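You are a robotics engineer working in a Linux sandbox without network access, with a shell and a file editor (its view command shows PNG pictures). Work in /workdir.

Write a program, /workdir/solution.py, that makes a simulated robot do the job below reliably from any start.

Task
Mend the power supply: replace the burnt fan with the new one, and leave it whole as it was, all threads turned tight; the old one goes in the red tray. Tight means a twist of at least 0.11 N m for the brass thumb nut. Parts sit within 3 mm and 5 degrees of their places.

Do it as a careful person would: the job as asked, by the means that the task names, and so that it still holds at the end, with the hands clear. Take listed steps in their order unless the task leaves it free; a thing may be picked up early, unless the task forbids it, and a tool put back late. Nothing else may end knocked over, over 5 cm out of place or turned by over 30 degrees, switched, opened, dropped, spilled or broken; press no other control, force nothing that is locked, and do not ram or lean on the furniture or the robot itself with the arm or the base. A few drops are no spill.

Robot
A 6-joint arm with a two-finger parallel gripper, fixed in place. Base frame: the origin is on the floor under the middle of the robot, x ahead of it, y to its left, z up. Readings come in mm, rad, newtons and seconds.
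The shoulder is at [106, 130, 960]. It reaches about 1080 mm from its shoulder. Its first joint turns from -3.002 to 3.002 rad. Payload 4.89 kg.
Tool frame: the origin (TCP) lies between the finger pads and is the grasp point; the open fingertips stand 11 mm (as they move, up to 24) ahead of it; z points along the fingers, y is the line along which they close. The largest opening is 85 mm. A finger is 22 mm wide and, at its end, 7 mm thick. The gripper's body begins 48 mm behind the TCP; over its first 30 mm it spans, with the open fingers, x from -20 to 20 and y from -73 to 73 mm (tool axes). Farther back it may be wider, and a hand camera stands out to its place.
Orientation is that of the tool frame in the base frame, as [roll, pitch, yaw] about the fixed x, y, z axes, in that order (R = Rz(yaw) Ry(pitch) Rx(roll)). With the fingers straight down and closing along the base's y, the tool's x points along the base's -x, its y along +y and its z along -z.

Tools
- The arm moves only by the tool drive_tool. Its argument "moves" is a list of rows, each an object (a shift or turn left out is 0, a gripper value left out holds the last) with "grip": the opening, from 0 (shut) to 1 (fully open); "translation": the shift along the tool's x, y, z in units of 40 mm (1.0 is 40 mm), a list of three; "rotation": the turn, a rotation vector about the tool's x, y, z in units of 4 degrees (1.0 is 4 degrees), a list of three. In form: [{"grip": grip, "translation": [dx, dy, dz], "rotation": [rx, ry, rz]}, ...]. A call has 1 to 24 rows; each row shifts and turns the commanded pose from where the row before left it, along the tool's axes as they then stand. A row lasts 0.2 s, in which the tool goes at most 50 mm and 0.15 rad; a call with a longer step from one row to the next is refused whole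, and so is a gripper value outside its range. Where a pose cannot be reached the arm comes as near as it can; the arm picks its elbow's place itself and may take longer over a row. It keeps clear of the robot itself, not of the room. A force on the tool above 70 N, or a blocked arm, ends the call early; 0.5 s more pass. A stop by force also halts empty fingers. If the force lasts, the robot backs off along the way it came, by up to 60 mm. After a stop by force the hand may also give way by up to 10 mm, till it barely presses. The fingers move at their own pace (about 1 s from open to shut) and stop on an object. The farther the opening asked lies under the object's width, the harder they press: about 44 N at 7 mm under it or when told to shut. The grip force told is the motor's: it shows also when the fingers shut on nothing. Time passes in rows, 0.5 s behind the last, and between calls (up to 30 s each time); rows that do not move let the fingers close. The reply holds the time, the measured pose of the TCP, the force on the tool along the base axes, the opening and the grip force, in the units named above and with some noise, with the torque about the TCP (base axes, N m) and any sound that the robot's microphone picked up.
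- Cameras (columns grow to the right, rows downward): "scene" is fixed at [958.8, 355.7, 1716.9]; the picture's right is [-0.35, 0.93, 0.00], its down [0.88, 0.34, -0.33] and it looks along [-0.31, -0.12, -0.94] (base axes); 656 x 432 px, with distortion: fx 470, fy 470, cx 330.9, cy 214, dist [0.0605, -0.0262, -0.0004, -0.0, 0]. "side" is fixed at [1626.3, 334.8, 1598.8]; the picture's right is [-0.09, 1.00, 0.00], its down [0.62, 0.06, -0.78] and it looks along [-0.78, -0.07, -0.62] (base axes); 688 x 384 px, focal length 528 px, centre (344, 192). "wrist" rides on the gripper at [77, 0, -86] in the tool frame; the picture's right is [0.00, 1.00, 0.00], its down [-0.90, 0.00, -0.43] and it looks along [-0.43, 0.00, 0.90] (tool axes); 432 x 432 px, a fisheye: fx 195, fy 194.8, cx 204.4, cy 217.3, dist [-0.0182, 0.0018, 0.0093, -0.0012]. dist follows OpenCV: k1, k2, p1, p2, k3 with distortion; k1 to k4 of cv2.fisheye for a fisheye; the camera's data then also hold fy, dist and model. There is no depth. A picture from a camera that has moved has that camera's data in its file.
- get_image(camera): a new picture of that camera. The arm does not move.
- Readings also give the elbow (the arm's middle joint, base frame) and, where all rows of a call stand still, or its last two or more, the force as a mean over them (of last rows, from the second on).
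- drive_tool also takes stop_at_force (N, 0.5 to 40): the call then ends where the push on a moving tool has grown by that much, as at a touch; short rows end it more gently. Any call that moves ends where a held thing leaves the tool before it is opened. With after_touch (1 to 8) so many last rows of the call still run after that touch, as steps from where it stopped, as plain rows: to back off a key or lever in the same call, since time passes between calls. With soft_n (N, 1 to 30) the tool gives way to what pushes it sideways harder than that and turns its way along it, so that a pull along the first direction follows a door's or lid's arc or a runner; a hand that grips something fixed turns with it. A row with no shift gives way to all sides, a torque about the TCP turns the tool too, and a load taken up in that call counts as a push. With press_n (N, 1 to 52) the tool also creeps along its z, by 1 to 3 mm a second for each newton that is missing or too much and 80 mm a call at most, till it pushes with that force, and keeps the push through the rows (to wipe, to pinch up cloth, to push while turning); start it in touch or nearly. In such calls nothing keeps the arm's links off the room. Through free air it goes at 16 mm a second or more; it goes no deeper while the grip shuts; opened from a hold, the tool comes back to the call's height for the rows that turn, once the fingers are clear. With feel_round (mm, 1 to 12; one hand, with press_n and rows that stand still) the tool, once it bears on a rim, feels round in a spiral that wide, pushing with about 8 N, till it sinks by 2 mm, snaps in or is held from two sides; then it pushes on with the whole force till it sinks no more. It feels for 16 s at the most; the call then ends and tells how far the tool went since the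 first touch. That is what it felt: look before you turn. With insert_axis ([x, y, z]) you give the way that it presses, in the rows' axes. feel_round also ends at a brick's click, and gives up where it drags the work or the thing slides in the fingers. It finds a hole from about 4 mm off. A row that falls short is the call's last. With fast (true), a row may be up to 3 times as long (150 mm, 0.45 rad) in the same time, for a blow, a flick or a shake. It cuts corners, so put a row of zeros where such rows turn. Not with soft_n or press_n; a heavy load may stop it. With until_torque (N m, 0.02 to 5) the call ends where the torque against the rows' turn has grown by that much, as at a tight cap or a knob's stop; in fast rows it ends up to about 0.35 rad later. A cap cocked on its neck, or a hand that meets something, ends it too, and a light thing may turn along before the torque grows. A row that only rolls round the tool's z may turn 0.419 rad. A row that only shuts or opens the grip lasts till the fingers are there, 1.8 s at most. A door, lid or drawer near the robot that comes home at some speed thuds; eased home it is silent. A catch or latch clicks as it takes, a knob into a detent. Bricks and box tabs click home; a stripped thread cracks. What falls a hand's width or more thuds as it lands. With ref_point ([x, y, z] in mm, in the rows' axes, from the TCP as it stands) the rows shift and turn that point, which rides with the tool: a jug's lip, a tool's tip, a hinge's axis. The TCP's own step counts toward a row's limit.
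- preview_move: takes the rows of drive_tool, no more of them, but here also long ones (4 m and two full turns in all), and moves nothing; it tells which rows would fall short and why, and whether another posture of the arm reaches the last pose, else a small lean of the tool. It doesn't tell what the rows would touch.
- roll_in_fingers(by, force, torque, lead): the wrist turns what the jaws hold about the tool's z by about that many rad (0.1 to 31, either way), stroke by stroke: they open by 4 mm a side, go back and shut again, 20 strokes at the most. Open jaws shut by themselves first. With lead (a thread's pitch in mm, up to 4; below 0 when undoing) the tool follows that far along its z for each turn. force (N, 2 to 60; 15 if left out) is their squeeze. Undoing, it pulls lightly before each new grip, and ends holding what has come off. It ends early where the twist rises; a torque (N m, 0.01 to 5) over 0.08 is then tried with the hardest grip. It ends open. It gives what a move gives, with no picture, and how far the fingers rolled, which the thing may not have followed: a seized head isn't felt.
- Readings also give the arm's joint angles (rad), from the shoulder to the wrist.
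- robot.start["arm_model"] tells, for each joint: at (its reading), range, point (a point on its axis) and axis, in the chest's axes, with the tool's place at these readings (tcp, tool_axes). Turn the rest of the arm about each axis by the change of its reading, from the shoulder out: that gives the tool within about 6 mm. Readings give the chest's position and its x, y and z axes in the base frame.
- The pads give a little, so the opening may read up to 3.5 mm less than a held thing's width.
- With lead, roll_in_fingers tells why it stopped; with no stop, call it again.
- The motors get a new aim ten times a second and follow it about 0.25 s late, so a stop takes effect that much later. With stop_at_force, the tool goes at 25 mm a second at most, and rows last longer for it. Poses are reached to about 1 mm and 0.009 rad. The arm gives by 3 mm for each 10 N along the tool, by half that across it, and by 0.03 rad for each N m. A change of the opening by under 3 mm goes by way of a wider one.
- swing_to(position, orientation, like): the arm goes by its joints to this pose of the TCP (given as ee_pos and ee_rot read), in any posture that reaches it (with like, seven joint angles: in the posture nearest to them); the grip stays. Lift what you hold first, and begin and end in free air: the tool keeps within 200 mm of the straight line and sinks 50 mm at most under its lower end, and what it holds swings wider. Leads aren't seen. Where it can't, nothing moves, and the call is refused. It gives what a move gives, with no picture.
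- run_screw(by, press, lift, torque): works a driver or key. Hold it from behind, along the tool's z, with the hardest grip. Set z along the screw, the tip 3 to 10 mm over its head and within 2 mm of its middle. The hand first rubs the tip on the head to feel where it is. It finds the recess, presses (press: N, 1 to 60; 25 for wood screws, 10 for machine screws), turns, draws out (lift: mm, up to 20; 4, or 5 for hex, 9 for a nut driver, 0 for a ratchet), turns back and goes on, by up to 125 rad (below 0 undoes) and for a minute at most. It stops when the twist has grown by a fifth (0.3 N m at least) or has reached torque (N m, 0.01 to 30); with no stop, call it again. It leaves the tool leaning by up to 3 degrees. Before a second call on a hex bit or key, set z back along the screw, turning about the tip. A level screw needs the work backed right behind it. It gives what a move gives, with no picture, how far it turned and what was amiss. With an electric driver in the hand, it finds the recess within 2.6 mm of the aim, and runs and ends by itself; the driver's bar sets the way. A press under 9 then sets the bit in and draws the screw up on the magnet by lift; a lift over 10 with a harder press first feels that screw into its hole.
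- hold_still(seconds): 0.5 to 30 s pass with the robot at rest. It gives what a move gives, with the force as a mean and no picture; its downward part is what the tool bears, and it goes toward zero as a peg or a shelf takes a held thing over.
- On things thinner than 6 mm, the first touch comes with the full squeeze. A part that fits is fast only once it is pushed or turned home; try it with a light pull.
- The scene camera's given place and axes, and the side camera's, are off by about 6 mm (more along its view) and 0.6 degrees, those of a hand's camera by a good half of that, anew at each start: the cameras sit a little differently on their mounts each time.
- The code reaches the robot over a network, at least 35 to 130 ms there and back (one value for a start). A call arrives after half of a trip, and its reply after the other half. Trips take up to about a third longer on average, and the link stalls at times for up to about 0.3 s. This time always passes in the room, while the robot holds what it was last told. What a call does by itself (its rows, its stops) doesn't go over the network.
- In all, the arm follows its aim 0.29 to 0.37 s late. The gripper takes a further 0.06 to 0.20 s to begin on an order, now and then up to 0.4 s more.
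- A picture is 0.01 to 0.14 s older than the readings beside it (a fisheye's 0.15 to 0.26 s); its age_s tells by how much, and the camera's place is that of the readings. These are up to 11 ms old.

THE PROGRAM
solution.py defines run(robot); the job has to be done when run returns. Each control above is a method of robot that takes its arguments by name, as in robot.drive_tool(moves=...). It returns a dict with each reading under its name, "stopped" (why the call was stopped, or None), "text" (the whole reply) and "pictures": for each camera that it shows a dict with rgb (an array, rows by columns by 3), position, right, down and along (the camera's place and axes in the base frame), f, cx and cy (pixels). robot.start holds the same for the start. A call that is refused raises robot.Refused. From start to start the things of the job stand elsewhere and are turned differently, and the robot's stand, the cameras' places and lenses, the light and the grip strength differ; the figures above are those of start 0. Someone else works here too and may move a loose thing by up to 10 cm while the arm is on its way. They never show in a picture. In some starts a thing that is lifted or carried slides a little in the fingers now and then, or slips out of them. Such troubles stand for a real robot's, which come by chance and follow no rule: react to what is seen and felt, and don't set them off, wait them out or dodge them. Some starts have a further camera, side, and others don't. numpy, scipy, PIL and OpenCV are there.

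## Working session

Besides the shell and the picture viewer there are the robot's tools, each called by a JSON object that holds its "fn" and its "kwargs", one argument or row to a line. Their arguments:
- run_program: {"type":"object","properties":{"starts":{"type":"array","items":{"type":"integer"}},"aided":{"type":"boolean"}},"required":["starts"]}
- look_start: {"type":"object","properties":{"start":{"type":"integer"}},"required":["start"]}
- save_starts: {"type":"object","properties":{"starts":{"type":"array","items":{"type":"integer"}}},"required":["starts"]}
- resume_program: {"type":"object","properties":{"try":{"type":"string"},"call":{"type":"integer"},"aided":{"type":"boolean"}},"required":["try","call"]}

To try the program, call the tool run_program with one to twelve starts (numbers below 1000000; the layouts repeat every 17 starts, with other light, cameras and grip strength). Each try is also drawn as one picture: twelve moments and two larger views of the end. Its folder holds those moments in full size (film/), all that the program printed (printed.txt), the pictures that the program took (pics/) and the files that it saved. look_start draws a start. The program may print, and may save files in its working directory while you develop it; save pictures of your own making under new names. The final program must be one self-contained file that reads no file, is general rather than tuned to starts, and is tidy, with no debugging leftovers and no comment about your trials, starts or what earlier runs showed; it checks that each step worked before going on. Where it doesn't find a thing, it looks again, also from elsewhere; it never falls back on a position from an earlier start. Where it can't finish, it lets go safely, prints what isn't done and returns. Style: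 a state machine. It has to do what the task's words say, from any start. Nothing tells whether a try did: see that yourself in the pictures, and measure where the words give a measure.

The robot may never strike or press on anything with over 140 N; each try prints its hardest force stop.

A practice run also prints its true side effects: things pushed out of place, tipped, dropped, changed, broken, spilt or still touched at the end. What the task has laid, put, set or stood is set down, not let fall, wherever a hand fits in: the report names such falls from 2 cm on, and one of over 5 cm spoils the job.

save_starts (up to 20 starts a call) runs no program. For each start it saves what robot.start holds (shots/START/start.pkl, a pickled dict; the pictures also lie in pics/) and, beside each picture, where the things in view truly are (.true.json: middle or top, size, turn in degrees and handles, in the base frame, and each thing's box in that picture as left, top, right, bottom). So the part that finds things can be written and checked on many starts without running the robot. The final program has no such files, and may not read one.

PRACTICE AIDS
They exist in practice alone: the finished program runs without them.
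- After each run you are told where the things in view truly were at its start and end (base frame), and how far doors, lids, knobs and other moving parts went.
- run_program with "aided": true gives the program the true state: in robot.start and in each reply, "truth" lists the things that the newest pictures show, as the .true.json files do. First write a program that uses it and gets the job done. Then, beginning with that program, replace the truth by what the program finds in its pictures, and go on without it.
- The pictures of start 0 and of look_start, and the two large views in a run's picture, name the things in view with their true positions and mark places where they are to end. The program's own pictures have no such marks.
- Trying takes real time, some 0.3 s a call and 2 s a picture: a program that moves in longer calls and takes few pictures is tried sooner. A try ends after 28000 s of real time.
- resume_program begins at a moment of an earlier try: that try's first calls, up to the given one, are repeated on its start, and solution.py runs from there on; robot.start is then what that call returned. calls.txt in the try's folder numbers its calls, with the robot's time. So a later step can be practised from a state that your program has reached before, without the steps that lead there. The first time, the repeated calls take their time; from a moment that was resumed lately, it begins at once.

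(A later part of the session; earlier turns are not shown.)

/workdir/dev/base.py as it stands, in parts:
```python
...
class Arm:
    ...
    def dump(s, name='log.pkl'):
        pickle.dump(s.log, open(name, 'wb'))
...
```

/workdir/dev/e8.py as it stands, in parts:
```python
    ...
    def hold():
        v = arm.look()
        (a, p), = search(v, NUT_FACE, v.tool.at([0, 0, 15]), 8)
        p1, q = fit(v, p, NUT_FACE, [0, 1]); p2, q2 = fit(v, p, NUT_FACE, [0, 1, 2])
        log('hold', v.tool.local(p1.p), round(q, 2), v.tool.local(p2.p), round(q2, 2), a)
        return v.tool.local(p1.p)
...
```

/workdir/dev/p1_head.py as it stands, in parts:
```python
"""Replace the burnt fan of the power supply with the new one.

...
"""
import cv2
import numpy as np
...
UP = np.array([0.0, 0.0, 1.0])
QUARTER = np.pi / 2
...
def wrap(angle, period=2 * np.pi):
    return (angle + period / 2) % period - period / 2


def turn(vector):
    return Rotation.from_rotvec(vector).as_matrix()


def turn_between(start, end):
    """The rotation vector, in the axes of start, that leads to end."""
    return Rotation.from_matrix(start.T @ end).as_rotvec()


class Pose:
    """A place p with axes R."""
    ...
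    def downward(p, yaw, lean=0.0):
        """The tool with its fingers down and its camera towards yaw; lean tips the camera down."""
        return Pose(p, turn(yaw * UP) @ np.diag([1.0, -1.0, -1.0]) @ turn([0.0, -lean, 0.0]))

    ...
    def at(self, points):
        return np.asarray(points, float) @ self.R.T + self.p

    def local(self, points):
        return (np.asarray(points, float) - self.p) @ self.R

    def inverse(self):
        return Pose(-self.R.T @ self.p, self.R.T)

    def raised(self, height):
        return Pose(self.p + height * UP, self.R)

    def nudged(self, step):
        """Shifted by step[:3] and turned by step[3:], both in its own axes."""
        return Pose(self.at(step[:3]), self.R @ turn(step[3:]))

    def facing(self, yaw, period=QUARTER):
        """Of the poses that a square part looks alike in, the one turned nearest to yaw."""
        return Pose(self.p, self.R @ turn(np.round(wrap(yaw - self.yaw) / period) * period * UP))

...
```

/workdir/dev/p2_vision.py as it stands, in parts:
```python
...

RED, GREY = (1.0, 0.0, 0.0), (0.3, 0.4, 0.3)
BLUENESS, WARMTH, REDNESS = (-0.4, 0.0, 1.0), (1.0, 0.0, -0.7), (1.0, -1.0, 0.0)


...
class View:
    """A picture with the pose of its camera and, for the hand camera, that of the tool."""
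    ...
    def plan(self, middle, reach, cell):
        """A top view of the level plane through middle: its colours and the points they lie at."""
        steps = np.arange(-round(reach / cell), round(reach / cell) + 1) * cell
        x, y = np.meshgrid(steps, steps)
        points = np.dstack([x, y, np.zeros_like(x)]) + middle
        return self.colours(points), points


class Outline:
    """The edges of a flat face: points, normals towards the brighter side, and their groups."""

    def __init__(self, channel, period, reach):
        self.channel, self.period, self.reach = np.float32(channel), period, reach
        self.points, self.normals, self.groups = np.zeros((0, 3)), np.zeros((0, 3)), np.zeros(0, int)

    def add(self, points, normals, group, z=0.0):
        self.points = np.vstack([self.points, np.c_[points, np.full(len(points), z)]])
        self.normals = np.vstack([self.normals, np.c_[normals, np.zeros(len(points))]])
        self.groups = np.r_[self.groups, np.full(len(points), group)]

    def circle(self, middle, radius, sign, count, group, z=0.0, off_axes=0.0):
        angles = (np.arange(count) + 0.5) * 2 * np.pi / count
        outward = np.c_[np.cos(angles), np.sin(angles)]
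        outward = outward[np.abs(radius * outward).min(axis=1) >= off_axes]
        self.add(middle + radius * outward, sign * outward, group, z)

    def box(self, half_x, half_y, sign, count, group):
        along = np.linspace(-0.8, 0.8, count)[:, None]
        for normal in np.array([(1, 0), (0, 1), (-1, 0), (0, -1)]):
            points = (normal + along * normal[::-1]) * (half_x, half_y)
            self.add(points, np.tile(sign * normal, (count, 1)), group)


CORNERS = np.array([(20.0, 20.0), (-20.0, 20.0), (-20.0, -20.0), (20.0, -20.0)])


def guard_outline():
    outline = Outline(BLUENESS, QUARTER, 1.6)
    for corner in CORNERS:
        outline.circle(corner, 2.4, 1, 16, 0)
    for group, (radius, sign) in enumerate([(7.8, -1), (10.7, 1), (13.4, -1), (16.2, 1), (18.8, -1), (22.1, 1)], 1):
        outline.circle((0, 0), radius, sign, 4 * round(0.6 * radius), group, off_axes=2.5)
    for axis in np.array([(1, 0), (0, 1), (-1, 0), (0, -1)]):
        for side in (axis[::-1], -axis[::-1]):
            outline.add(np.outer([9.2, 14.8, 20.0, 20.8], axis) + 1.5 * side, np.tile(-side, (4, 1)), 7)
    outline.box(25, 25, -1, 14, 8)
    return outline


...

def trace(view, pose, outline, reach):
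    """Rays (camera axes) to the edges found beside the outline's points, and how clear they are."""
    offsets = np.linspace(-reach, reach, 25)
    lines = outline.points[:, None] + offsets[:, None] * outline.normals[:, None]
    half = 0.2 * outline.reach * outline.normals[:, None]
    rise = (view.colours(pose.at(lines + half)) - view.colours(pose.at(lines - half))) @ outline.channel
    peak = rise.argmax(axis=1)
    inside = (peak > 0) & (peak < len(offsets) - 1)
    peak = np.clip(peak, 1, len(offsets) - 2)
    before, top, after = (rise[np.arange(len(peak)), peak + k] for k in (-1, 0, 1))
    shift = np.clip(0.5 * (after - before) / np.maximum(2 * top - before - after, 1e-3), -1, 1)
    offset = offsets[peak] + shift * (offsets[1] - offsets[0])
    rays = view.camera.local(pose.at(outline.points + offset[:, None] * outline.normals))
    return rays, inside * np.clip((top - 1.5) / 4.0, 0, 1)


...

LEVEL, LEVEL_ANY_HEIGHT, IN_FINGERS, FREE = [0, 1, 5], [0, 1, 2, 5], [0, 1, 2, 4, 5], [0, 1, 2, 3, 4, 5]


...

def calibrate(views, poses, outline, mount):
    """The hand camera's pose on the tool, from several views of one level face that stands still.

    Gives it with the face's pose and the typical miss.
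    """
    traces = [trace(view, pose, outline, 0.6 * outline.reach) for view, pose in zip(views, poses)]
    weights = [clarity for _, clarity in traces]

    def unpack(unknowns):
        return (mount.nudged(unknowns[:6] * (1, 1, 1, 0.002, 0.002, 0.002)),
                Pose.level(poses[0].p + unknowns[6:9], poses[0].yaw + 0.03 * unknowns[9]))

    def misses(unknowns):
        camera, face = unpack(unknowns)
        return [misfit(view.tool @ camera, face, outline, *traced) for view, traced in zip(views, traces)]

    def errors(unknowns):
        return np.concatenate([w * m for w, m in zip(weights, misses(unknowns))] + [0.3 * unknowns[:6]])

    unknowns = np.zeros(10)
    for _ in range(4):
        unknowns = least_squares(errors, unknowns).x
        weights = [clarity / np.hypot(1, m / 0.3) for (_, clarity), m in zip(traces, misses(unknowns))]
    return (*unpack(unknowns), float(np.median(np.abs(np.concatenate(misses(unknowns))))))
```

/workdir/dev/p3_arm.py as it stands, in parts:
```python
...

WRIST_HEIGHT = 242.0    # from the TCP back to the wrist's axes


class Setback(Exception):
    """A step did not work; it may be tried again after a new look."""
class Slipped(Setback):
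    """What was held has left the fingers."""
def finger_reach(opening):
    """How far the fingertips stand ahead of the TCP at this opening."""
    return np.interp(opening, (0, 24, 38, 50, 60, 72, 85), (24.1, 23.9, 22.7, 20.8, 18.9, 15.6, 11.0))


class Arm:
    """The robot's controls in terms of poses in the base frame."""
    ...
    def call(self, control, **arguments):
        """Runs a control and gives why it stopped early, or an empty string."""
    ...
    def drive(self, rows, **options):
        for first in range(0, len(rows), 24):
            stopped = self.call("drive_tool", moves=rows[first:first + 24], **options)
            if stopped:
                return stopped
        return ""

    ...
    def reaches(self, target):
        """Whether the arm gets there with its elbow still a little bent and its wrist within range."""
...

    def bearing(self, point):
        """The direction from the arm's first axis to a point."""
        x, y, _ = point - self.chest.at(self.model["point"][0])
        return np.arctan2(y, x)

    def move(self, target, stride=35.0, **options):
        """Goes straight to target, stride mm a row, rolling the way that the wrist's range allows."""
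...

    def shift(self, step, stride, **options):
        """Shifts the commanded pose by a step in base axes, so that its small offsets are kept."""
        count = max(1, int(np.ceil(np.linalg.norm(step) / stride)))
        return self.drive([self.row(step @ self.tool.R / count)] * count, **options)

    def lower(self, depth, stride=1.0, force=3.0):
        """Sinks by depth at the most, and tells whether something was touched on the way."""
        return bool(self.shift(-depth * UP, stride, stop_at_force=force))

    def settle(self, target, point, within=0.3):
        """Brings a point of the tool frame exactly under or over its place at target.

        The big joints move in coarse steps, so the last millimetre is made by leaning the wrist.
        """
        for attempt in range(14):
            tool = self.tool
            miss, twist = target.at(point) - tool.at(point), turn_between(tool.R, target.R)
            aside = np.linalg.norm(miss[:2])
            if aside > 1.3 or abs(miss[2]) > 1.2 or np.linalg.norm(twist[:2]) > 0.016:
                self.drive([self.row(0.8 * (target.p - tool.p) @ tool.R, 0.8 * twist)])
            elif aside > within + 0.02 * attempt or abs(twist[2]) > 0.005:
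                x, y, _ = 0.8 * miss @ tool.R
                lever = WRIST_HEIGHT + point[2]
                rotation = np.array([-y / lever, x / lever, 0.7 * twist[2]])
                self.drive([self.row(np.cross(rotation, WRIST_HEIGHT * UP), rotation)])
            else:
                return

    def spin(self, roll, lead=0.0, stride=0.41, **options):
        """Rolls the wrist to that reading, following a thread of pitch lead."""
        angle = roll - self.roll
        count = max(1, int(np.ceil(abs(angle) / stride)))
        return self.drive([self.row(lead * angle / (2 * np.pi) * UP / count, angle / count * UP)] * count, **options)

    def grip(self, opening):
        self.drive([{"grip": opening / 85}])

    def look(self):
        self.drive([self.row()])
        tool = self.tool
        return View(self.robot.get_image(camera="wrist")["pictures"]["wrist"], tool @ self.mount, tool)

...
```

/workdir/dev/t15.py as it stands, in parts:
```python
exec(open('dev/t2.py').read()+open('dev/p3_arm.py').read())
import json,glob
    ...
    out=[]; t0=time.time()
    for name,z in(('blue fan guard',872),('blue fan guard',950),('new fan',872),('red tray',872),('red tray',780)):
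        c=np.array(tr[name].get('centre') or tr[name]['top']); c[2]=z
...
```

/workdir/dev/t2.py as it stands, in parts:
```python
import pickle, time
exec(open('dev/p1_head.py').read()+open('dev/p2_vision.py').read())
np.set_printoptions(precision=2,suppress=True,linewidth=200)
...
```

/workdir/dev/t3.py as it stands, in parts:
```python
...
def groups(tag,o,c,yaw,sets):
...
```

View /workdir/v/a.png

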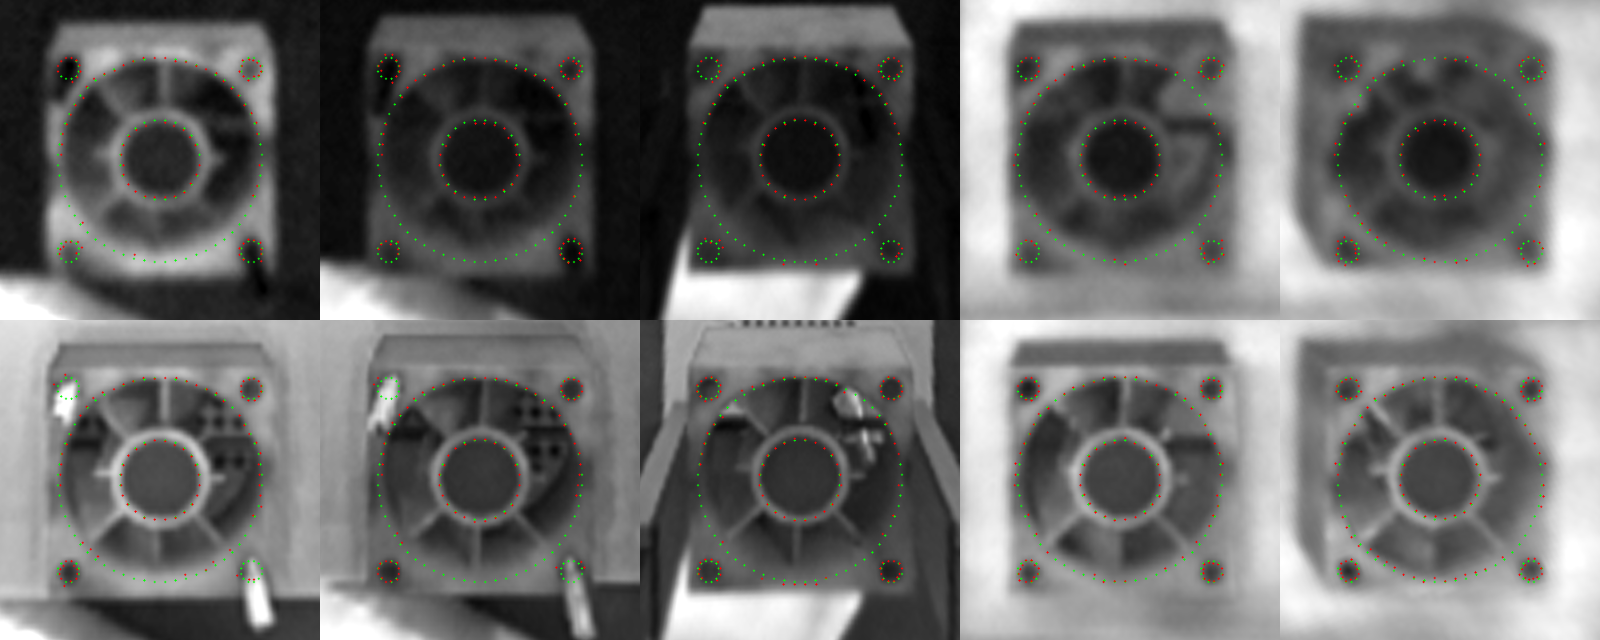

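```bash
cd /workdir; python3 - <<'E'
s=open('dev/p2_vision.py').read()
a=s.index('class Outline:'); b=s.index('def trace(')
new='''class Outline:
    """The edges of a flat face: points, normals towards the brighter side, and their groups.

    It looks alike after a turn by period, is searched for in cells of that size, its edges are
    traced within reach, and a match has to score least.
    """

    def __init__(self, channel, period, least, cell=1.0, reach=1.6):
        self.channel, self.period, self.least, self.cell, self.reach = np.float32(channel), period, least, cell, reach
        self.points, self.normals, self.groups = np.zeros((0, 3)), np.zeros((0, 3)), np.zeros(0, int)

    def add(self, points, normals, group, z=0.0):
        self.points = np.vstack([self.points, np.c_[points, np.full(len(points), z)]])
        self.normals = np.vstack([self.normals, np.c_[normals, np.zeros(len(points))]])
        self.groups = np.r_[self.groups, np.full(len(points), group)]
        return self

    def circle(self, radius, sign, count, group, middles=((0, 0),), z=0.0, off_axes=0.0):
        angles = (np.arange(count) + 0.5) * 2 * np.pi / count
        outward = np.c_[np.cos(angles), np.sin(angles)]
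        outward = outward[np.abs(radius * outward).min(axis=1) >= off_axes]
        for middle in middles:
            self.add(middle + radius * outward, sign * outward, group, z)
        return self

    def box(self, half_x, half_y, count, group):
        along = np.linspace(-0.8, 0.8, count)[:, None]
        for normal in AXES:
            self.add((normal + along * normal[::-1]) * (half_x, half_y), np.tile(-normal, (count, 1)), group)
        return self


def guard_outline():
    outline = Outline(BLUENESS, QUARTER, 0.55).circle(2.4, 1, 16, 0, CORNERS).box(25, 25, 14, 1)
    for axis in AXES:
        for side in (axis[::-1], -axis[::-1]):
            outline.add(np.outer([9.2, 14.8, 20.0, 20.8], axis) + 1.5 * side, np.tile(-side, (4, 1)), 2)
    for group, (radius, sign) in enumerate([(7.8, -1), (10.7, 1), (13.4, -1), (16.2, 1), (18.8, -1), (22.1, 1)], 3):
        outline.circle(radius, sign, 4 * round(0.6 * radius), group, off_axes=2.5)
    return outline


AXES = np.array([(1, 0), (0, 1), (-1, 0), (0, -1)])
CORNERS = np.array([(20.0, 20.0), (-20.0, 20.0), (-20.0, -20.0), (20.0, -20.0)])
VENT_HOLES = [(4.81 * i, 4.81 * j) for i in range(-4, 5) for j in range(-4, 5) if i * i + j * j <= 17]

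GUARD_FACE = guard_outline()
NEW_FAN_FACE = (Outline(RED, QUARTER, 0.5).circle(2.4, 1, 24, 0, CORNERS)
                .circle(8.8, 1, 40, 1, z=-1.4).circle(10.9, -1, 24, 2, z=-1.4))
NEW_FAN_SHAPE = Outline(RED, QUARTER, 0.66, cell=2.0).box(25, 25, 10, 0).circle(8.5, 1, 30, 1)
OLD_FAN_FACE = (Outline(BROWNNESS, QUARTER, 0.42).circle(2.4, 1, 12, 0, CORNERS)
                .circle(8.8, 1, 24, 1, z=-1.4).circle(22.3, 1, 60, 2))
NUT_FACE = Outline(YELLOWNESS, YAW_STEP, 0.62, reach=1.4).circle(2.0, 1, 24, 0).circle(7.5, -1, 40, 1)
VENT_FACE = Outline(GREY, QUARTER, 0.5, reach=1.1).circle(1.4, 1, 8, 0, VENT_HOLES)
LID_EDGE = Outline(GREY, np.pi, 0.55, cell=3.0, reach=3.5).box(73.9, 49.3, 30, 0)
TRAY_RIM = Outline(REDNESS, np.pi, 0.5, cell=3.0, reach=4.0).box(50, 55, 30, 0)


def search(view, outline, middle, reach, count=1, yaw=None):
    """The scores and level poses, at middle's height and within reach, that match the outline best."""
    cell = outline.cell
    size = int(np.ceil(np.linalg.norm(outline.points, axis=1).max() / cell)) + 1
    colours, points = view.plan(middle, reach + size * cell, cell)
    image = cv2.GaussianBlur(colours @ outline.channel, (0, 0), 0.6)
    slopes = np.dstack([cv2.Sobel(image, cv2.CV_32F, *order) / 8 for order in ((1, 0), (0, 1))])
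    slopes /= np.linalg.norm(slopes, axis=2, keepdims=True) + 2.0
    yaws = np.arange(0, outline.period, YAW_STEP) if yaw is None else np.array([yaw])
    scores = []
    for angle in yaws:
        R = turn(angle * UP)
        cells = np.round(outline.points @ R.T / cell).astype(int) + size
        template = np.zeros((2 * size + 1, 2 * size + 1, 2), np.float32)
        np.add.at(template, (cells[:, 1], cells[:, 0]), (outline.normals @ R.T)[:, :2])
        scores.append(cv2.matchTemplate(slopes, template, cv2.TM_CCORR) / len(cells))
    best, best_yaw = np.max(scores, axis=0), yaws[np.argmax(scores, axis=0)]
    found = []
    for _ in range(count):
        row, column = np.unravel_index(best.argmax(), best.shape)
        found.append((best[row, column], Pose.level(points[row + size, column + size], best_yaw[row, column])))
        cv2.circle(best, (int(column), int(row)), size, -1.0, -1)
    return found


def agreement(view, pose, outline):
    """How well the picture's edges bear out the outline at this pose, from -1 to 1."""
    ends = outline.points + np.array([0.5, -0.5])[:, None, None] * outline.normals
    brighter, darker = view.colours(pose.at(ends)) @ outline.channel
    return float(np.mean((brighter - darker) / (np.abs(brighter - darker) + 6.0)))


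'''
s=s[:a]+new+s[b:]
s=s.replace('''RED, GREY = (1.0, 0.0, 0.0), (0.3, 0.4, 0.3)
BLUENESS, WARMTH, REDNESS = (-0.4, 0.0, 1.0), (1.0, 0.0, -0.7), (1.0, -1.0, 0.0)
''','''RED, GREY, REDNESS = (1.0, 0.0, 0.0), (0.3, 0.4, 0.3), (1.0, -1.0, 0.0)
BLUENESS, YELLOWNESS, BROWNNESS = (-0.4, 0.0, 1.0), (1.0, 0.0, -0.7), (1.0, 0.0, -0.5)
YAW_STEP = 0.06
''')
s=s.replace('''LEVEL, LEVEL_ANY_HEIGHT, IN_FINGERS, FREE = [0, 1, 5], [0, 1, 2, 5], [0, 1, 2, 4, 5], [0, 1, 2, 3, 4, 5]
''','''# What a fit may change: shifts along x, y, z are 0, 1, 2 and turns about them 3, 4, 5.
SIDEWAYS, LEVEL, LEVEL_ANY_HEIGHT, HEIGHT, IN_FINGERS = [0, 1], [0, 1, 5], [0, 1, 2, 5], [2], [0, 1, 2, 4, 5]
''')
s=s.replace('''def calibrate(''','''def match(view, outline, guess, reach, freedoms=LEVEL):
    """The level pose of the outline within reach of a guess, or None."""
    (score, pose), = search(view, outline, guess.p, reach, yaw=None if 5 in freedoms else guess.yaw)
    pose, share = fit(view, pose.facing(guess.yaw, outline.period), outline, freedoms)
    return pose if score > outline.least and share > 0.3 else None


def match_height(view, outline, guess, freedoms):
    """The pose of an outline that may lie some millimetres over or under a guess, or None."""
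    pose = max((guess.raised(height) for height in np.arange(-9, 6, 0.5)), key=lambda p: agreement(view, p, outline))
    pose, share = fit(view, pose, outline, freedoms)
    return pose if share > 0.35 else None


def calibrate(''')
open('dev/p2_vision.py','w').write(s)

s=open('dev/p3_arm.py').read()
s=s.replace('''WRIST_HEIGHT = 242.0    # from the TCP back to the wrist's axes
''','''WRIST_HEIGHT = 242.0    # from the TCP back to the wrist's axes
BUMP = 8.0              # N; more than this on a free way means that something was met
''')
s=s.replace('''    def bearing(self, point):''','''    def within_reach(self, target):
        """The target, leaned outward as far as the arm needs to get there."""
        bearing = self.bearing(target.p)
        for lean in np.arange(0, 0.65, 0.05):
            leaned = Pose(target.p, turn(lean * np.array([np.sin(bearing), -np.cos(bearing), 0])) @ target.R)
            if self.reaches(leaned):
                return leaned
        raise Setback("the place is out of reach")

    def bearing(self, point):''')
s=s.replace('''    def shift(self, step''','''    def approach(self, target, stride=5.0):
        """Goes slowly to target, where nothing should be in the way."""
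        if self.move(target, stride, stop_at_force=BUMP):
            raise Setback("something was in the way")

    def shift(self, step''')
s=s.replace('''            tool = self.tool
            miss, twist''','''            if np.linalg.norm(self.reading["ft_force"]) > BUMP:
                raise Setback("the hand bears on something")
            tool = self.tool
            miss, twist''')
a=s.index('    def spin('); b=s.index('    def grip(')
s=s[:a]+'''    def twist(self):
        """The torque about the upright, as a mean of several readings."""
        values = []
        for _ in range(4):
            self.call("hold_still", seconds=0.5)
            values.append(self.reading["wrist_torque"][2])
        return np.mean(values)

'''+s[b:]
open('dev/p3_arm.py','w').write(s)
E
cat > dev/p4_bench.py <<'E'


# ---------------------------------------------------------------- the things on the bench

BENCH_GUESS = 750.0     # for the first look only; the height is measured from then on
STUD_HEIGHT = 35.0      # over the lid
CLEAR_HEIGHT = 72.0     # of the TCP over the lid, where the hand and what it holds pass over everything
FAR_LOOK = 150.0        # of the TCP over the lid, for a look round
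SEAT_ON_LID = Pose.level((34.5, 0.0, 0.0), 0.0)


class Thing:
    """Something to be found: its size, its top's outline from near and from afar, and that top's pose."""

    def __init__(self, name, size, face, shape=None):
        self.name, self.face, self.shape = name, face, shape or face
        self.length, self.width, self.height = size
        self.top = None
        self.known = False      # whether it lies at top, or was only last seen there


class Part(Thing):
    """A thing of the supply: how deep it is gripped, where its top belongs and where it may wait."""

    def __init__(self, name, size, face, bite, home, spot=None, shape=None):
        super().__init__(name, size, face, shape)
        self.bite, self.home, self.spot = bite, home, spot
        self.is_nut = face is NUT_FACE


def inside(box, points):
    """How far points lie inside the ground plan of a box; below 0 outside."""
    top, half_x, half_y = box
    return np.min((half_x, half_y) - np.abs(top.local(points)[..., :2]), axis=-1)


class Bench:
    """Where the things are, and the ways to find them."""

    def __init__(self, arm):
        self.arm, self.vantage = arm, arm.tool
        self.supply = Thing("power supply", (150, 100, 48), LID_EDGE)
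        self.tray = Thing("red tray", (100, 110, 22), TRAY_RIM)
        self.old_fan = Part("burnt fan", (50, 50, 20), OLD_FAN_FACE, 15, (0, 0, 20))
        self.new_fan = Part("new fan", (50, 50, 20), NEW_FAN_FACE, 15, (0, 0, 20), shape=NEW_FAN_SHAPE)
        self.guard = Part("fan guard", (50, 50, 8), GUARD_FACE, 6.5, (0, 0, 28), (-83, 0, 8))
        self.nuts = [Part(f"{name} thumb nut", (15, 15, 12), NUT_FACE, 10, None) for name in ("outer", "inner")]
        self.parts = [self.old_fan, self.new_fan, self.guard, *self.nuts]
        self.stack = [self.old_fan, self.guard, *self.nuts]     # what is on the studs, from the lid up

    @property
    def seat(self):
        return self.supply.top @ SEAT_ON_LID

    @property
    def level(self):
        return self.supply.top.p[2] - self.supply.height if self.supply.top else BENCH_GUESS

    def over_lid(self, height):
        return self.level + self.supply.height + height

    def on_supply(self, point):
        """The pose, square to the supply, at a point of the supply's frame."""
        return self.seat @ Pose.level(point, 0.0)

    def is_over(self, thing, point, margin=0.0):
        return thing.known and inside((thing.top, thing.length / 2, thing.width / 2), point) > -margin

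    def boxes(self, but):
        """What stands on the bench, as the poses and half sizes of upright boxes' tops."""
        boxes = [(thing.top, thing.length / 2, thing.width / 2)
                 for thing in (self.supply, *self.parts) if thing.known and thing is not but]
        boxes += [(self.on_supply((*nut.home[:2], STUD_HEIGHT)), 2, 2) for nut in self.nuts
                  if nut.home and but not in self.stack]
        if self.tray.known:
            for x, y in AXES:
                wall = self.tray.top @ Pose.level((47 * x, 52 * y, 0), 0.0)
                boxes.append((wall, 3 if x else 50, 3 if y else 55))
        return boxes

    def note(self, thing, top):
        """Records where a thing lies. What lies on the supply goes along with it."""
        if thing is self.supply:
            for part in self.parts:
                if part.known and self.is_over(thing, part.top.p):
                    part.top = top @ thing.top.inverse() @ part.top
        thing.top, thing.known = top, True

    # ---- moving about

    def rise(self):
        height = self.over_lid(CLEAR_HEIGHT) - self.arm.tool.p[2]
        if height > 2 and self.arm.shift(height * UP, 5, stop_at_force=BUMP):
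            raise Setback("the hand was held back on its way up")

    def travel(self, target, stride=30.0):
        """Goes up, across and gently down to target."""
        self.rise()
        height = max(self.over_lid(CLEAR_HEIGHT), target.p[2], min(self.arm.tool.p[2], self.over_lid(FAR_LOOK)))
        above = Pose((*target.p[:2], height), target.R)
        self.arm.move(self.arm.within_reach(above), stride)
        if height > target.p[2] + 2:
            self.arm.approach(target)

    def good_yaw(self, point):
        """The hand's yaw for work at a point: with the camera over the label, or on the robot's side."""
        return np.pi + (self.seat.yaw if self.is_over(self.supply, point) else self.arm.bearing(point))

    def look_down(self, point, height=CLEAR_HEIGHT, aside=0.0):
        yaw = self.arm.bearing(point) + np.pi + aside if aside else self.good_yaw(point)
        self.travel(self.arm.within_reach(Pose.downward((*point[:2], self.over_lid(height)), yaw)))
        return self.arm.look()

    # ---- finding

    def supports(self, thing):
        """The boxes that a thing may have come to lie on."""
        bench = (Pose.level((0, 0, self.level), 0.0), np.inf, np.inf)
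        return [bench] + [box for box in self.boxes(thing) if thing in self.parts and min(box[1:]) > 20]

    def sightings(self, view, thing, middle, reach):
        """The poses in a wide view at which a thing may lie, the likeliest first."""
        found, supports = [], self.supports(thing)
        for support in supports:
            height = support[0].p[2]
            for score, top in search(view, thing.shape, np.r_[middle[:2], height + thing.height], reach, 3):
                under = max(box[0].p[2] for box in supports if inside(box, top.p) > 0)
                if score > thing.shape.least and under == height and self.may_be(view, thing, top):
                    found.append((score, top.facing(thing.top.yaw, thing.shape.period) if thing.top else top))
        return [top for _, top in sorted(found, key=lambda hit: -hit[0])[:2]]

    def may_be(self, view, thing, top):
        """Whether a match is not that of a part which looks alike."""
        if thing in self.nuts:
            return not any(self.is_over(nut, top.p) for nut in self.nuts if nut is not thing)
        if thing in (self.old_fan, self.new_fan):
            red, _, blue = view.plan(top.p, 4, 1)[0].mean(axis=(0, 1))
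            return (blue > 1.3 * red) == (thing is self.new_fan)
        return True

    def overview(self, aside=0.0):
        """The scene camera's view, with the arm out of the way, and the point in its middle."""
        swung = Pose.level((0, 0, 0), aside / 3) @ self.vantage
        if np.linalg.norm(swung.p - self.arm.tool.p) > 10:
            self.travel(swung)
        view = self.arm.overview()
        along = view.camera.R[:, 2]
        return view, view.camera.p + along * (self.level - view.camera.p[2]) / along[2]

    def guesses(self, thing, aside):
        if thing.known:
            yield thing.top
        if thing.top:
            yield from self.sightings(self.look_down(thing.top.p, FAR_LOOK, aside), thing, thing.top.p, 170)
        view, middle = self.overview(aside)
        yield from self.sightings(view, thing, middle, 700)

    def find(self, thing):
        """Looks at a thing from above, and for it if it is not there. Gives the view that showed it."""
        height = FAR_LOOK if thing is self.supply else CLEAR_HEIGHT
        freedoms = LEVEL_ANY_HEIGHT if thing is self.supply and not thing.known else LEVEL
        for aside in (0.0, 1.2, -1.2):
            for guess in self.guesses(thing, aside):
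                if self.arm.can_reach(guess.p):
                    view = self.look_down(guess.p, height, aside)
                    if self.recognise(view, thing, guess, 32, freedoms):
                        return view
        raise Setback(f"the {thing.name} was not found")

    def recognise(self, view, thing, guess, reach, freedoms=LEVEL):
        top = match(view, thing.face, guess, reach, freedoms)
        if not top or not self.may_be(view, thing, top):
            return False
        self.note(thing, top)
        return True

    def follow_supply(self, view):
        """Tells whether the supply is still about where it was, and notes it if it has moved."""
        lid = match(view, LID_EDGE, self.supply.top, 15)
        if lid and (np.linalg.norm(lid.p - self.supply.top.p) > 1.5 or abs(wrap(lid.yaw - self.seat.yaw)) > 0.012):
            self.note(self.supply, lid)
        return bool(lid)

    def locate_seat(self):
        """Measures the seat by what lies on it. Gives the view, or None if that is not as it should be."""
        squares = [part for part in self.stack if not part.is_nut]
        face, height = (squares[-1].face, squares[-1].home[2]) if squares else (VENT_FACE, 0.0)
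        for aside in (0.0, 1.0, -1.0):
            view = self.look_down(self.seat.p, aside=aside)
            if not self.follow_supply(view):
                self.find(self.supply)
                view = self.look_down(self.seat.p, aside=aside)
                self.follow_supply(view)
            top = match(view, face, self.seat.raised(height), 3, SIDEWAYS)
            if top:
                self.note(self.supply, top.raised(-height) @ SEAT_ON_LID.inverse())
                return view
        return None

    def check_stack(self):
        """Looks at the parts on the studs, and measures how high the nuts stand."""
        view = self.locate_seat()
        if not view:
            raise Setback("the parts on the studs do not look as they should")
        for part in self.stack:
            home = self.on_supply(part.home)
            self.note(part, part.is_nut and match_height(view, NUT_FACE, home.raised(5), HEIGHT) or home)
E
python3 - <<'E'
s=open('/workdir/dev/p3_arm.py').read()
s=s.replace('''    def within_reach(self, target):
        """The target, leaned outward as far as the arm needs to get there."""
        bearing = self.bearing(target.p)
        for lean in np.arange(0, 0.65, 0.05):
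            leaned = Pose(target.p, turn(lean * np.array([np.sin(bearing), -np.cos(bearing), 0])) @ target.R)
            if self.reaches(leaned):
                return leaned
        raise Setback("the place is out of reach")
''','''    def within_reach(self, target):
        """The target, leaned outward as far as the arm needs to get there."""
        bearing = self.bearing(target.p)
        for lean in np.arange(0, 0.65, 0.05):
            leaned = Pose(target.p, turn(lean * np.array([np.sin(bearing), -np.cos(bearing), 0])) @ target.R)
            if self.reaches(leaned):
                return leaned
        raise Setback("the place is out of reach")

    def can_reach(self, point):
        return 350 < np.linalg.norm((point - self.chest.at(self.model["point"][0]))[:2]) < 1030
''')
open('/workdir/dev/p3_arm.py','w').write(s)
E
cat > dev/p5_hand.py <<'E'


# ---------------------------------------------------------------- handling the parts

SPARE_OPENING = 12.0    # how much wider than a part the fingers open


def finger_points(opening):
    """Points of the tool frame on the outside of the fingers and their links."""
    points = []
    for back, thickness, half_width in ((0, 7, 11), (12, 8, 11), (25, 9, 11), (40, 18, 14), (55, 31, 20)):
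        points += [(x, side * (opening / 2 + y), finger_reach(opening) - back) for side in (1, -1)
                   for x in np.linspace(-half_width, half_width, 7) for y in (-SPARE_OPENING / 2, 0, thickness)]
    return np.array(points)


class Hand:
    """Takes, carries and fits one part at a time."""

    def __init__(self, arm, bench):
        self.arm, self.bench = arm, bench
        self.part = None    # what is held
        self.hold = None    # its top in the tool frame
        self.origin = None  # where it was taken from

    @property
    def foot(self):
        return self.hold.at((0, 0, -self.part.height))

    def foot_height(self):
        return self.arm.tool.at(self.foot)[2] - self.bench.over_lid(0.0)

    def plan_grasp(self, part, yaw=None):
        """The grasp that leaves the fingers room, is well centred and lets the camera see well."""
        top, liked = part.top, self.bench.good_yaw(part.top.p)
        boxes = [box for box in self.bench.boxes(part) if box[0].p[2] > top.p[2] - part.height + 1]
        fingers = finger_points(part.width + SPARE_OPENING)
        if part.is_nut:
            yaws = [yaw] if yaw is not None else liked + np.arange(24) * np.pi / 12
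        else:
            yaws = [top.facing(yaw).yaw] if yaw is not None else top.yaw + np.arange(4) * QUARTER
        options = []
        for angle in yaws:
            for offset in (0, 3, -3, 6, -6):
                grasp = Pose.downward(top.p + (finger_reach(part.width) - part.bite) * UP, angle)
                grasp.p += offset * grasp.R[:, 0]
                points = grasp.at(fingers)
                room = min([3.0] + [np.maximum(-inside(box, points), points[:, 2] - box[0].p[2]).min() for box in boxes])
                options.append((abs(offset) + abs(wrap(angle - liked)) - 4 * room, room, grasp))
        for _, room, grasp in sorted(options, key=lambda option: option[0]):
            if room > 0 and self.arm.reaches(grasp):
                return grasp
        raise Setback(f"the fingers have no room at the {part.name}")

    def grasp(self, part):
        arm, bench = self.arm, self.bench
        self.bench.rise()
        arm.grip(part.width + SPARE_OPENING)
        if part in bench.stack:
            bench.check_stack()
            grasp = self.plan_grasp(part)
        else:
            bench.find(part)
            grasp = self.plan_grasp(part)
            bench.travel(grasp.raised(part.bite + 18))
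            if not bench.recognise(arm.look(), part, part.top, 5):
                raise Setback(f"the {part.name} has been moved")
            grasp = self.plan_grasp(part, grasp.yaw)
        if arm.tool.p[2] > bench.over_lid(CLEAR_HEIGHT - 3):
            bench.travel(grasp.raised(3))
        else:
            arm.approach(grasp.raised(3))
        arm.move(grasp)
        arm.settle(grasp, np.array([0, 0, 15.0]), 0.3 if part.is_nut else 0.8)
        arm.grip(0)
        if abs(arm.width - part.width) > 2.5:
            arm.grip(part.width + SPARE_OPENING)
            raise Setback(f"the fingers did not get the {part.name}")
        self.take_over(part, arm.tool.local(part.top.p))

    def take_over(self, part, place):
        """Records that a part is in the fingers, with its top at that place of the tool frame."""
        self.part, self.origin, self.hold = part, part.top, Pose.downward(place * (1, 0, 1), 0.0)
        part.known = False

    def forget(self):
        """Records that the fingers are empty."""
        if self.part:
            self.part.top = Pose.level((self.arm.tool @ self.hold).p, self.arm.tool.yaw)
        self.part = None

    def check(self, view):
        """Checks that the part is still held, and notes it if it has slid."""
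        if self.arm.width < self.part.width - 4:
            raise Slipped(f"the {self.part.name} is no longer in the fingers")
        top = match_height(view, self.part.face, view.tool @ self.hold, HEIGHT if self.part.is_nut else IN_FINGERS)
        if top and np.linalg.norm(view.tool.local(top.p) - self.hold.p) > 1.0:
            self.hold = view.tool.inverse() @ top

    def lift(self):
        self.bench.rise()
        self.check(self.arm.look())

    def carry_over(self, top):
        """Carries the part over the place where its top is to be. Gives the view from there."""
        target = Pose.downward(top.p, top.yaw + np.pi)
        target.p -= target.R @ self.hold.p
        target.p[2] = self.bench.over_lid(CLEAR_HEIGHT)
        self.bench.travel(self.arm.within_reach(target), 20)
        view = self.arm.look()
        self.check(view)
        return view

    def tool_for(self, top):
        """The tool's pose that brings the part's top there, with the camera on that pose's -x side."""
        return top @ Pose.level((0, 0, 0), np.pi) @ self.hold.inverse()

    def set_down(self, top):
        """Stands the part, which is over that place, with its top there."""
        arm, part = self.arm, self.part
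        target = arm.within_reach(self.tool_for(top))
        target.p += top.p - target.at(self.hold.p)
        dip = part.width * np.sin((target @ self.hold).tilt) * 0.7
        arm.approach(target.raised(7 + dip))
        if not arm.lower(14 + dip):
            raise Setback(f"the {part.name} found nothing to stand on")
        self.release(top)

    def release(self, top):
        part = self.part
        self.arm.grip(part.width + SPARE_OPENING - 3)
        self.part = None
        self.bench.note(part, top)
        self.bench.rise()

    def put_over_studs(self):
        """Lowers the part, which is over its home, till the studs are in its holes."""
        arm, part = self.arm, self.part
        home = self.bench.on_supply(part.home)
        target = self.tool_for(home.raised(STUD_HEIGHT + 2.5 + part.height - part.home[2]))
        arm.approach(target)
        arm.settle(target, self.foot)
        arm.lower(8, 0.5)
        if self.foot_height() > STUD_HEIGHT - 1.5:
            arm.drive([arm.row()] * 24, press_n=8, feel_round=3)
        if self.foot_height() > STUD_HEIGHT - 1.5:
            raise Setback(f"the {part.name} did not go on")

    def push_home(self):
        arm, part = self.arm, self.part
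        for force in (6, 12):
            gap = self.foot_height() + part.height - part.home[2]
            if gap > 0.7:
                arm.lower(gap + 3, 1.5, force)
        if self.foot_height() + part.height - part.home[2] > 1.8:
            raise Setback(f"the {part.name} stuck on the studs")
        self.release(self.bench.on_supply(part.home))
E
cat > dev/p6_job.py <<'E'


# ---------------------------------------------------------------- the job

PITCH = 0.7
TIGHT, TWIST_AIM = 0.11, 0.16   # N m
TRIES = 6                       # for each state and part

# For the calibration: the hand's yaw from the robot's side, its lean, and its shift along y.
CALIBRATION_VIEWS = [(1.4, 0.0, 0), (1.4, 0.3, 25), (0.0, -0.2, -25), (0.0, 0.3, 0), (-1.4, 0.25, 25), (-1.4, 0.0, -20)]


class State(Enum):
    SURVEY = auto()
    CALIBRATE = auto()
    CHOOSE = auto()
    UNSCREW = auto()
    PARK = auto()
    DISCARD = auto()
    FIT = auto()
    TIGHTEN = auto()
    INSPECT = auto()
    RECOVER = auto()
    GIVE_UP = auto()
    DONE = auto()


class Job:
    """The state machine. Each state is a method that gives the next one, and may be entered anew."""

    def __init__(self, robot):
        self.arm = Arm(robot)
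        self.bench = Bench(self.arm)
        self.hand = Hand(self.arm, self.bench)
        self.goal = [self.bench.new_fan, self.bench.guard, *self.bench.nuts]
        self.part = None            # the one being worked on
        self.discarded = False
        self.twists = {}            # what the tight nuts have borne
        self.interrupted = None     # the state to go back to after RECOVER
        self.setbacks = Counter()

    def run(self):
        state = State.SURVEY
        while state is not State.DONE:
            try:
                state = getattr(self, state.name.lower())()
            except (Setback, ValueError) as setback:
                state = self.after(state, setback)

    def after(self, state, setback):
        print(f"{state.name}: {setback}")
        if isinstance(setback, Slipped):
            self.hand.forget()
        if state is State.GIVE_UP:
            return State.DONE
        if state is not State.RECOVER:
            self.interrupted = state
        self.setbacks[self.interrupted, self.part] += 1
        return State.RECOVER if self.setbacks[self.interrupted, self.part] < TRIES else State.GIVE_UP

    def survey(self):
        """Finds the supply, which end of it has the fan, and the other things."""
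        bench = self.bench
        view, middle = bench.overview()
        for thing in (bench.supply, bench.new_fan, bench.tray):
            for top in bench.sightings(view, thing, middle, 700)[:1]:
                thing.top, thing.known = top, thing is not bench.supply
        view = bench.find(bench.supply)
        ends = [bench.supply.top, bench.supply.top @ Pose.level((0, 0, 0), np.pi)]
        scores = [search(view, GUARD_FACE, (end @ SEAT_ON_LID).at(bench.guard.home), 8)[0][0] for end in ends]
        if max(scores) < 0.4:
            bench.supply.known = False
            raise Setback("no fan guard was seen on the supply")
        bench.note(bench.supply, ends[np.argmax(scores)])
        return State.CALIBRATE

    def calibrate(self):
        """Measures how the hand camera sits, the supply's height, and which corners have the studs."""
        arm, bench = self.arm, self.bench
        guard, views, poses = bench.on_supply(bench.guard.home), [], []
        for aside, lean, shift in CALIBRATION_VIEWS:
            target = Pose.downward(guard.p, arm.bearing(guard.p) + np.pi + aside, lean).nudged((0, shift, -60, 0, 0, 0))
            arm.move(arm.within_reach(target))
            view = arm.look()
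            pose = match(view, GUARD_FACE, guard, 14, LEVEL_ANY_HEIGHT)
            if pose:
                views.append(view)
                poses.append(pose)
        if len(views) < len(CALIBRATION_VIEWS) - 1:
            self.interrupted = State.SURVEY
            bench.find(bench.supply)
            raise Setback("the fan guard was seen too seldom")
        mount, guard, miss = calibrate(views, poses, GUARD_FACE, arm.mount)
        if miss > 0.3:
            bench.find(bench.supply)
            raise Setback("the views of the fan guard do not agree")
        arm.mount = mount
        bench.note(bench.supply, guard.raised(-bench.guard.home[2]) @ SEAT_ON_LID.inverse())
        view = bench.locate_seat()
        if not view:
            raise Setback("the fan guard was lost from sight")
        scores = [agreement(view, bench.on_supply((*corner, 40)), NUT_FACE) for corner in CORNERS]
        side = 1 if scores[0] + scores[2] > scores[1] + scores[3] else -1
        for nut, end in zip(bench.nuts, (1, -1)):
            nut.home, nut.spot = (20 * end, 20 * end * side, 40), (-44, 22 * end * side, 12)
        return State.CHOOSE

    def choose(self):
        """Takes the supply apart from the top down, then builds it up again."""
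        stack = self.bench.stack
        if self.bench.old_fan in stack[:-1]:
            self.part = stack[-1]
            return State.UNSCREW if self.part.is_nut else State.PARK
        if not self.discarded:
            self.part = self.bench.old_fan
            return State.DISCARD
        if len(stack) < len(self.goal):
            self.part = self.goal[len(stack)]
            return State.FIT
        return State.INSPECT

    def unscrew(self):
        """Undoes a nut; ends with it in the fingers."""
        arm, nut = self.arm, self.part
        self.hand.grasp(nut)
        place = self.hand.hold.p
        self.hand.part = None
        stopped = arm.call("roll_in_fingers", by=-3.0, lead=-PITCH, force=45)
        for _ in range(6):
            stopped = stopped or arm.call("roll_in_fingers", by=-31.0, lead=-PITCH)
        if "come off" not in stopped and "nothing" not in stopped:
            raise Setback(f"the {nut.name} did not come off")
        self.bench.stack.remove(nut)
        if "come off" in stopped:
            self.hand.take_over(nut, place)
            self.hand.lift()
        return State.PARK

    def take(self, part):
        """Gets a part into the fingers and lifts it clear."""
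        if self.hand.part is not part:
            self.hand.grasp(part)
            if part in self.bench.stack:
                self.bench.stack.remove(part)
            self.hand.lift()

    def carry_over_supply(self, point):
        """Carries the held part over a point of the supply, wherever that now is."""
        bench = self.bench
        if not bench.follow_supply(self.hand.carry_over(bench.on_supply(point))):
            bench.find(bench.supply)
            if not bench.follow_supply(self.hand.carry_over(bench.on_supply(point))):
                raise Setback("the supply is not where it was seen")

    def put_aside(self):
        """Stands the held part on its spot on the lid, or back where it was taken from."""
        hand, bench = self.hand, self.bench
        if hand.part.spot:
            self.carry_over_supply(hand.part.spot)
            hand.set_down(bench.on_supply(hand.part.spot))
        else:
            top = hand.origin.facing(bench.good_yaw(hand.origin.p) + np.pi)
            hand.carry_over(top)
            hand.set_down(top)

    def park(self):
        """Stands a nut or the guard on the lid, to wait there."""
        bench, part = self.bench, self.part
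        if not part.known or part in bench.stack or not self.is_parked(part):
            self.take(part)
            self.put_aside()
        bench.find(part)
        if not self.is_parked(part):
            raise Setback(f"the {part.name} does not stand where it was put")
        return State.CHOOSE

    def is_parked(self, part):
        return np.linalg.norm(part.top.p - self.bench.on_supply(part.spot).p) < 5

    def discard(self):
        """Lays the burnt fan in the red tray."""
        bench, fan = self.bench, self.bench.old_fan
        bench.find(bench.tray)
        self.take(fan)
        if not bench.recognise(self.hand.carry_over(self.place_in_tray()), bench.tray, bench.tray.top, 20):
            raise Setback("the red tray has been moved")
        self.hand.set_down(self.place_in_tray())
        if not self.is_in_tray():
            raise Setback("the burnt fan is not in the red tray")
        self.discarded = True
        return State.CHOOSE

    def place_in_tray(self):
        tray = self.bench.tray.top
        return tray.raised(2.0).facing(self.arm.bearing(tray.p))

    def is_in_tray(self):
        bench = self.bench
        view = bench.find(bench.tray)
        bench.old_fan.known = bench.recognise(view, bench.old_fan, self.place_in_tray(), 25)
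        return bench.old_fan.known

    def fit(self):
        """Puts the new fan, the guard or a nut on the studs."""
        hand, bench, part = self.hand, self.bench, self.part
        bench.locate_seat()
        self.take(part)
        if part.is_nut and abs(hand.hold.p[0]) > 1.2:
            raise Setback(f"the {part.name} is held off its middle")
        self.carry_over_supply(part.home)
        hand.put_over_studs()
        if part.is_nut:
            bench.stack.append(part)
            return State.TIGHTEN
        hand.push_home()
        bench.stack.append(part)
        if not bench.locate_seat():
            bench.stack.remove(part)
            raise Setback(f"the {part.name} does not sit on its place")
        return State.CHOOSE

    def tighten(self):
        """Runs a nut down and tries it with the hardest grip."""
        arm, bench, nut = self.arm, self.bench, self.part
        if self.hand.part is not nut:
            self.hand.grasp(nut)
        self.hand.forget()
        stopped = ""
        for _ in range(6):
            stopped = stopped or arm.call("roll_in_fingers", by=31.0, lead=PITCH, torque=TWIST_AIM)
        if "nothing" in stopped:
            bench.stack.remove(nut)
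            return State.FIT
        twist = self.try_nut()
        bench.check_stack()
        if nut.top.p[2] > bench.on_supply(nut.home).p[2] + 2:
            self.setbacks[State.TIGHTEN, nut] += 1
            return State.UNSCREW if self.setbacks[State.TIGHTEN, nut] < TRIES else State.GIVE_UP
        if twist < TIGHT + 0.02:
            raise Setback(f"the {nut.name} bore only {twist:.2f} N m")
        self.twists[nut] = twist
        return State.CHOOSE

    def try_nut(self):
        """Turns the nut between the open fingers on, in small steps. Gives the most twist that it bore."""
        arm = self.arm
        rest, most = arm.twist(), 0.0
        arm.grip(0)
        for _ in range(10):
            arm.drive([arm.row(rotation=0.04 * UP)])
            most = max(most, arm.twist() - rest)
            if most > TWIST_AIM - 0.01:
                break
        arm.grip(self.part.width + SPARE_OPENING)
        return most

    def inspect(self):
        """Looks over the finished work, and takes the hand away."""
        self.discarded = self.is_in_tray()
        if not self.discarded:
            return State.CHOOSE
        self.bench.check_stack()
        self.withdraw()
        print("Done; the nuts bore " + " and ".join(f"{twist:.2f}" for twist in self.twists.values()) + " N m.")
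        return State.DONE

    def withdraw(self):
        self.bench.rise()
        self.arm.move(self.arm.within_reach(Pose.downward((*self.arm.tool.p[:2], self.bench.over_lid(FAR_LOOK)), self.arm.tool.yaw)))

    def recover(self):
        """Frees the hand, so that the interrupted state can begin again with a new look."""
        hand = self.hand
        if hand.part in self.bench.stack or not hand.part:
            hand.forget()
            self.arm.grip(max(self.arm.width, 27))
        elif hand.part is not self.bench.old_fan:
            hand.lift()
            self.put_aside()
        self.bench.rise()
        return self.interrupted

    def give_up(self):
        """Says what is not done, sets down what is held, and takes the hand away."""
        bench = self.bench
        missing = [] if self.discarded else ["the burnt fan is not in the red tray"]
        missing += [f"the {part.name} is not fitted" for part in self.goal if part not in bench.stack]
        missing += [f"the {nut.name} is not known to be tight" for nut in bench.nuts if nut not in self.twists]
        print("Not done: " + "; ".join(missing or ["the last check"]) + ".")
        if self.hand.part:
            self.arm.lower(self.arm.tool.p[2] - bench.level, 2.0)
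            self.arm.grip(self.hand.part.width + SPARE_OPENING)
        self.withdraw()
        return State.DONE


def run(robot):
    Job(robot).run()
E
sed -i 's/^import cv2$/from collections import Counter\nfrom enum import Enum, auto\n\nimport cv2/' dev/p1_head.py
cat > dev/dbg2.py <<'E'


import pickle, traceback
np.set_printoptions(precision=2, suppress=True, linewidth=200)
_LOG = open('log.txt', 'w'); _N = [0]
def log(*a): print(*a, file=_LOG, flush=True)
_call = Arm.call
def _logged(self, control, **arguments):
    try: return _call(self, control, **arguments)
    finally:
        r = self.reading
        log('  .', r['time'], control[:5], len(arguments.get('moves', [])), {k: v for k, v in arguments.items() if k != 'moves'}, r['ee_pos'], r['ee_rot'], 'F', r['ft_force'], 'Tz', r['wrist_torque'][2], 'w', r['width'], r['grasp_force'], 'j7', r['joint angles'][-1], (r['stopped'] or '').split('; the comm')[0][:200], ' | '.join(l for l in r['text'].split('\n') if not l.startswith(('time', 'ee_', 'ft_', 'wrist_t', 'width', 'grasp_f', 'joint', 'elbow', 'chest', 'stopped', 'mean force'))))
Arm.call = _logged
def _look(self):
    self.drive([self.row()])
    tool = self.tool
    rep = self.robot.get_image(camera='wrist')
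    self.truth = rep.get('truth', [])
    view = View(rep['pictures']['wrist'], tool @ self.mount, tool)
    log('  # shot', _N[0], [(t['name'][:5], t['centre'], t['yaw'], t['tilt']) for t in self.truth if 'centre' in t and any(n in t['name'] for n in ('fan', 'thumb', 'power sup'))]); _N[0] += 1
    pickle.dump((self.reading['time'], rep['pictures']['wrist'], (tool.p, tool.R), (self.mount.p, self.mount.R), self.truth, self.width), open('shots.pkl', 'ab'))
    return view
Arm.look = _look
_NAMES = {id(v): k for k, v in list(globals().items()) if isinstance(v, Outline)}
_search, _fit, _calibrate = search, fit, calibrate
def search(view, outline, middle, reach, count=1, yaw=None):
    r = _search(view, outline, middle, reach, count, yaw)
    log('    search', _NAMES[id(outline)], reach, [(round(float(a), 2), p.p.round(0).tolist()) for a, p in r]); return r
def fit(view, pose, outline, freedoms=LEVEL):
    p, q = _fit(view, pose, outline, freedoms)
    log('    fit', _NAMES[id(outline)], freedoms, p.p, round(np.degrees(p.yaw), 1), 'tilt', round(np.degrees(p.tilt), 1), 'share', round(q, 2), 'tool', view.tool.local(p.p) if view.tool else ''); return p, q
def calibrate(views, poses, outline, mount):
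    r = _calibrate(views, poses, outline, mount)
    log('CALIB', len(views), mount.local(r[0].p), np.degrees(turn_between(mount.R, r[0].R)), r[1].p, round(r[2], 3)); return r
def _wrap_state(name):
    f = getattr(Job, name)
    def g(self):
        log('STATE', name, self.part and self.part.name, self.arm.reading['time'])
        try: return f(self)
        except Exception as e:
            log('SETBACK', name, self.part and self.part.name, self.arm.reading['time'], repr(e), [l.name for l in traceback.extract_tb(e.__traceback__)][1:]); raise
        finally: pickle.dump({k: v for k, v in _snapshot(self).items()}, open('states.pkl', 'ab'))
    setattr(Job, name, g)
def _snapshot(job):
    b = job.bench; P = lambda p: p and (p.p, p.R)
    return dict(time=job.arm.reading['time'], model=job.arm.model, mount=P(job.arm.mount), vantage=P(b.vantage), things={t.name: (P(t.top), t.known, getattr(t, 'home', None), getattr(t, 'spot', None)) for t in (b.supply, b.tray, *b.parts)}, stack=[p.name for p in b.stack], part=job.part and job.part.name, discarded=job.discarded, held=job.hand.part and job.hand.part.name, hold=P(job.hand.hold), origin=P(job.hand.origin))
for _s in State:
    if _s is not State.DONE: _wrap_state(_s.name.lower())
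E
cat > build.sh <<'E'
#!/bin/sh
# build.sh [extra files]: final parts, then any development files
cd /workdir; cat dev/p1_head.py dev/p2_vision.py dev/p3_arm.py dev/p4_bench.py dev/p5_hand.py dev/p6_job.py "$@" > solution.py; python3 -m py_compile solution.py
E
chmod +x build.sh; ./build.sh dev/dbg2.py; wc -l solution.py
```

```text
1188 solution.py
```

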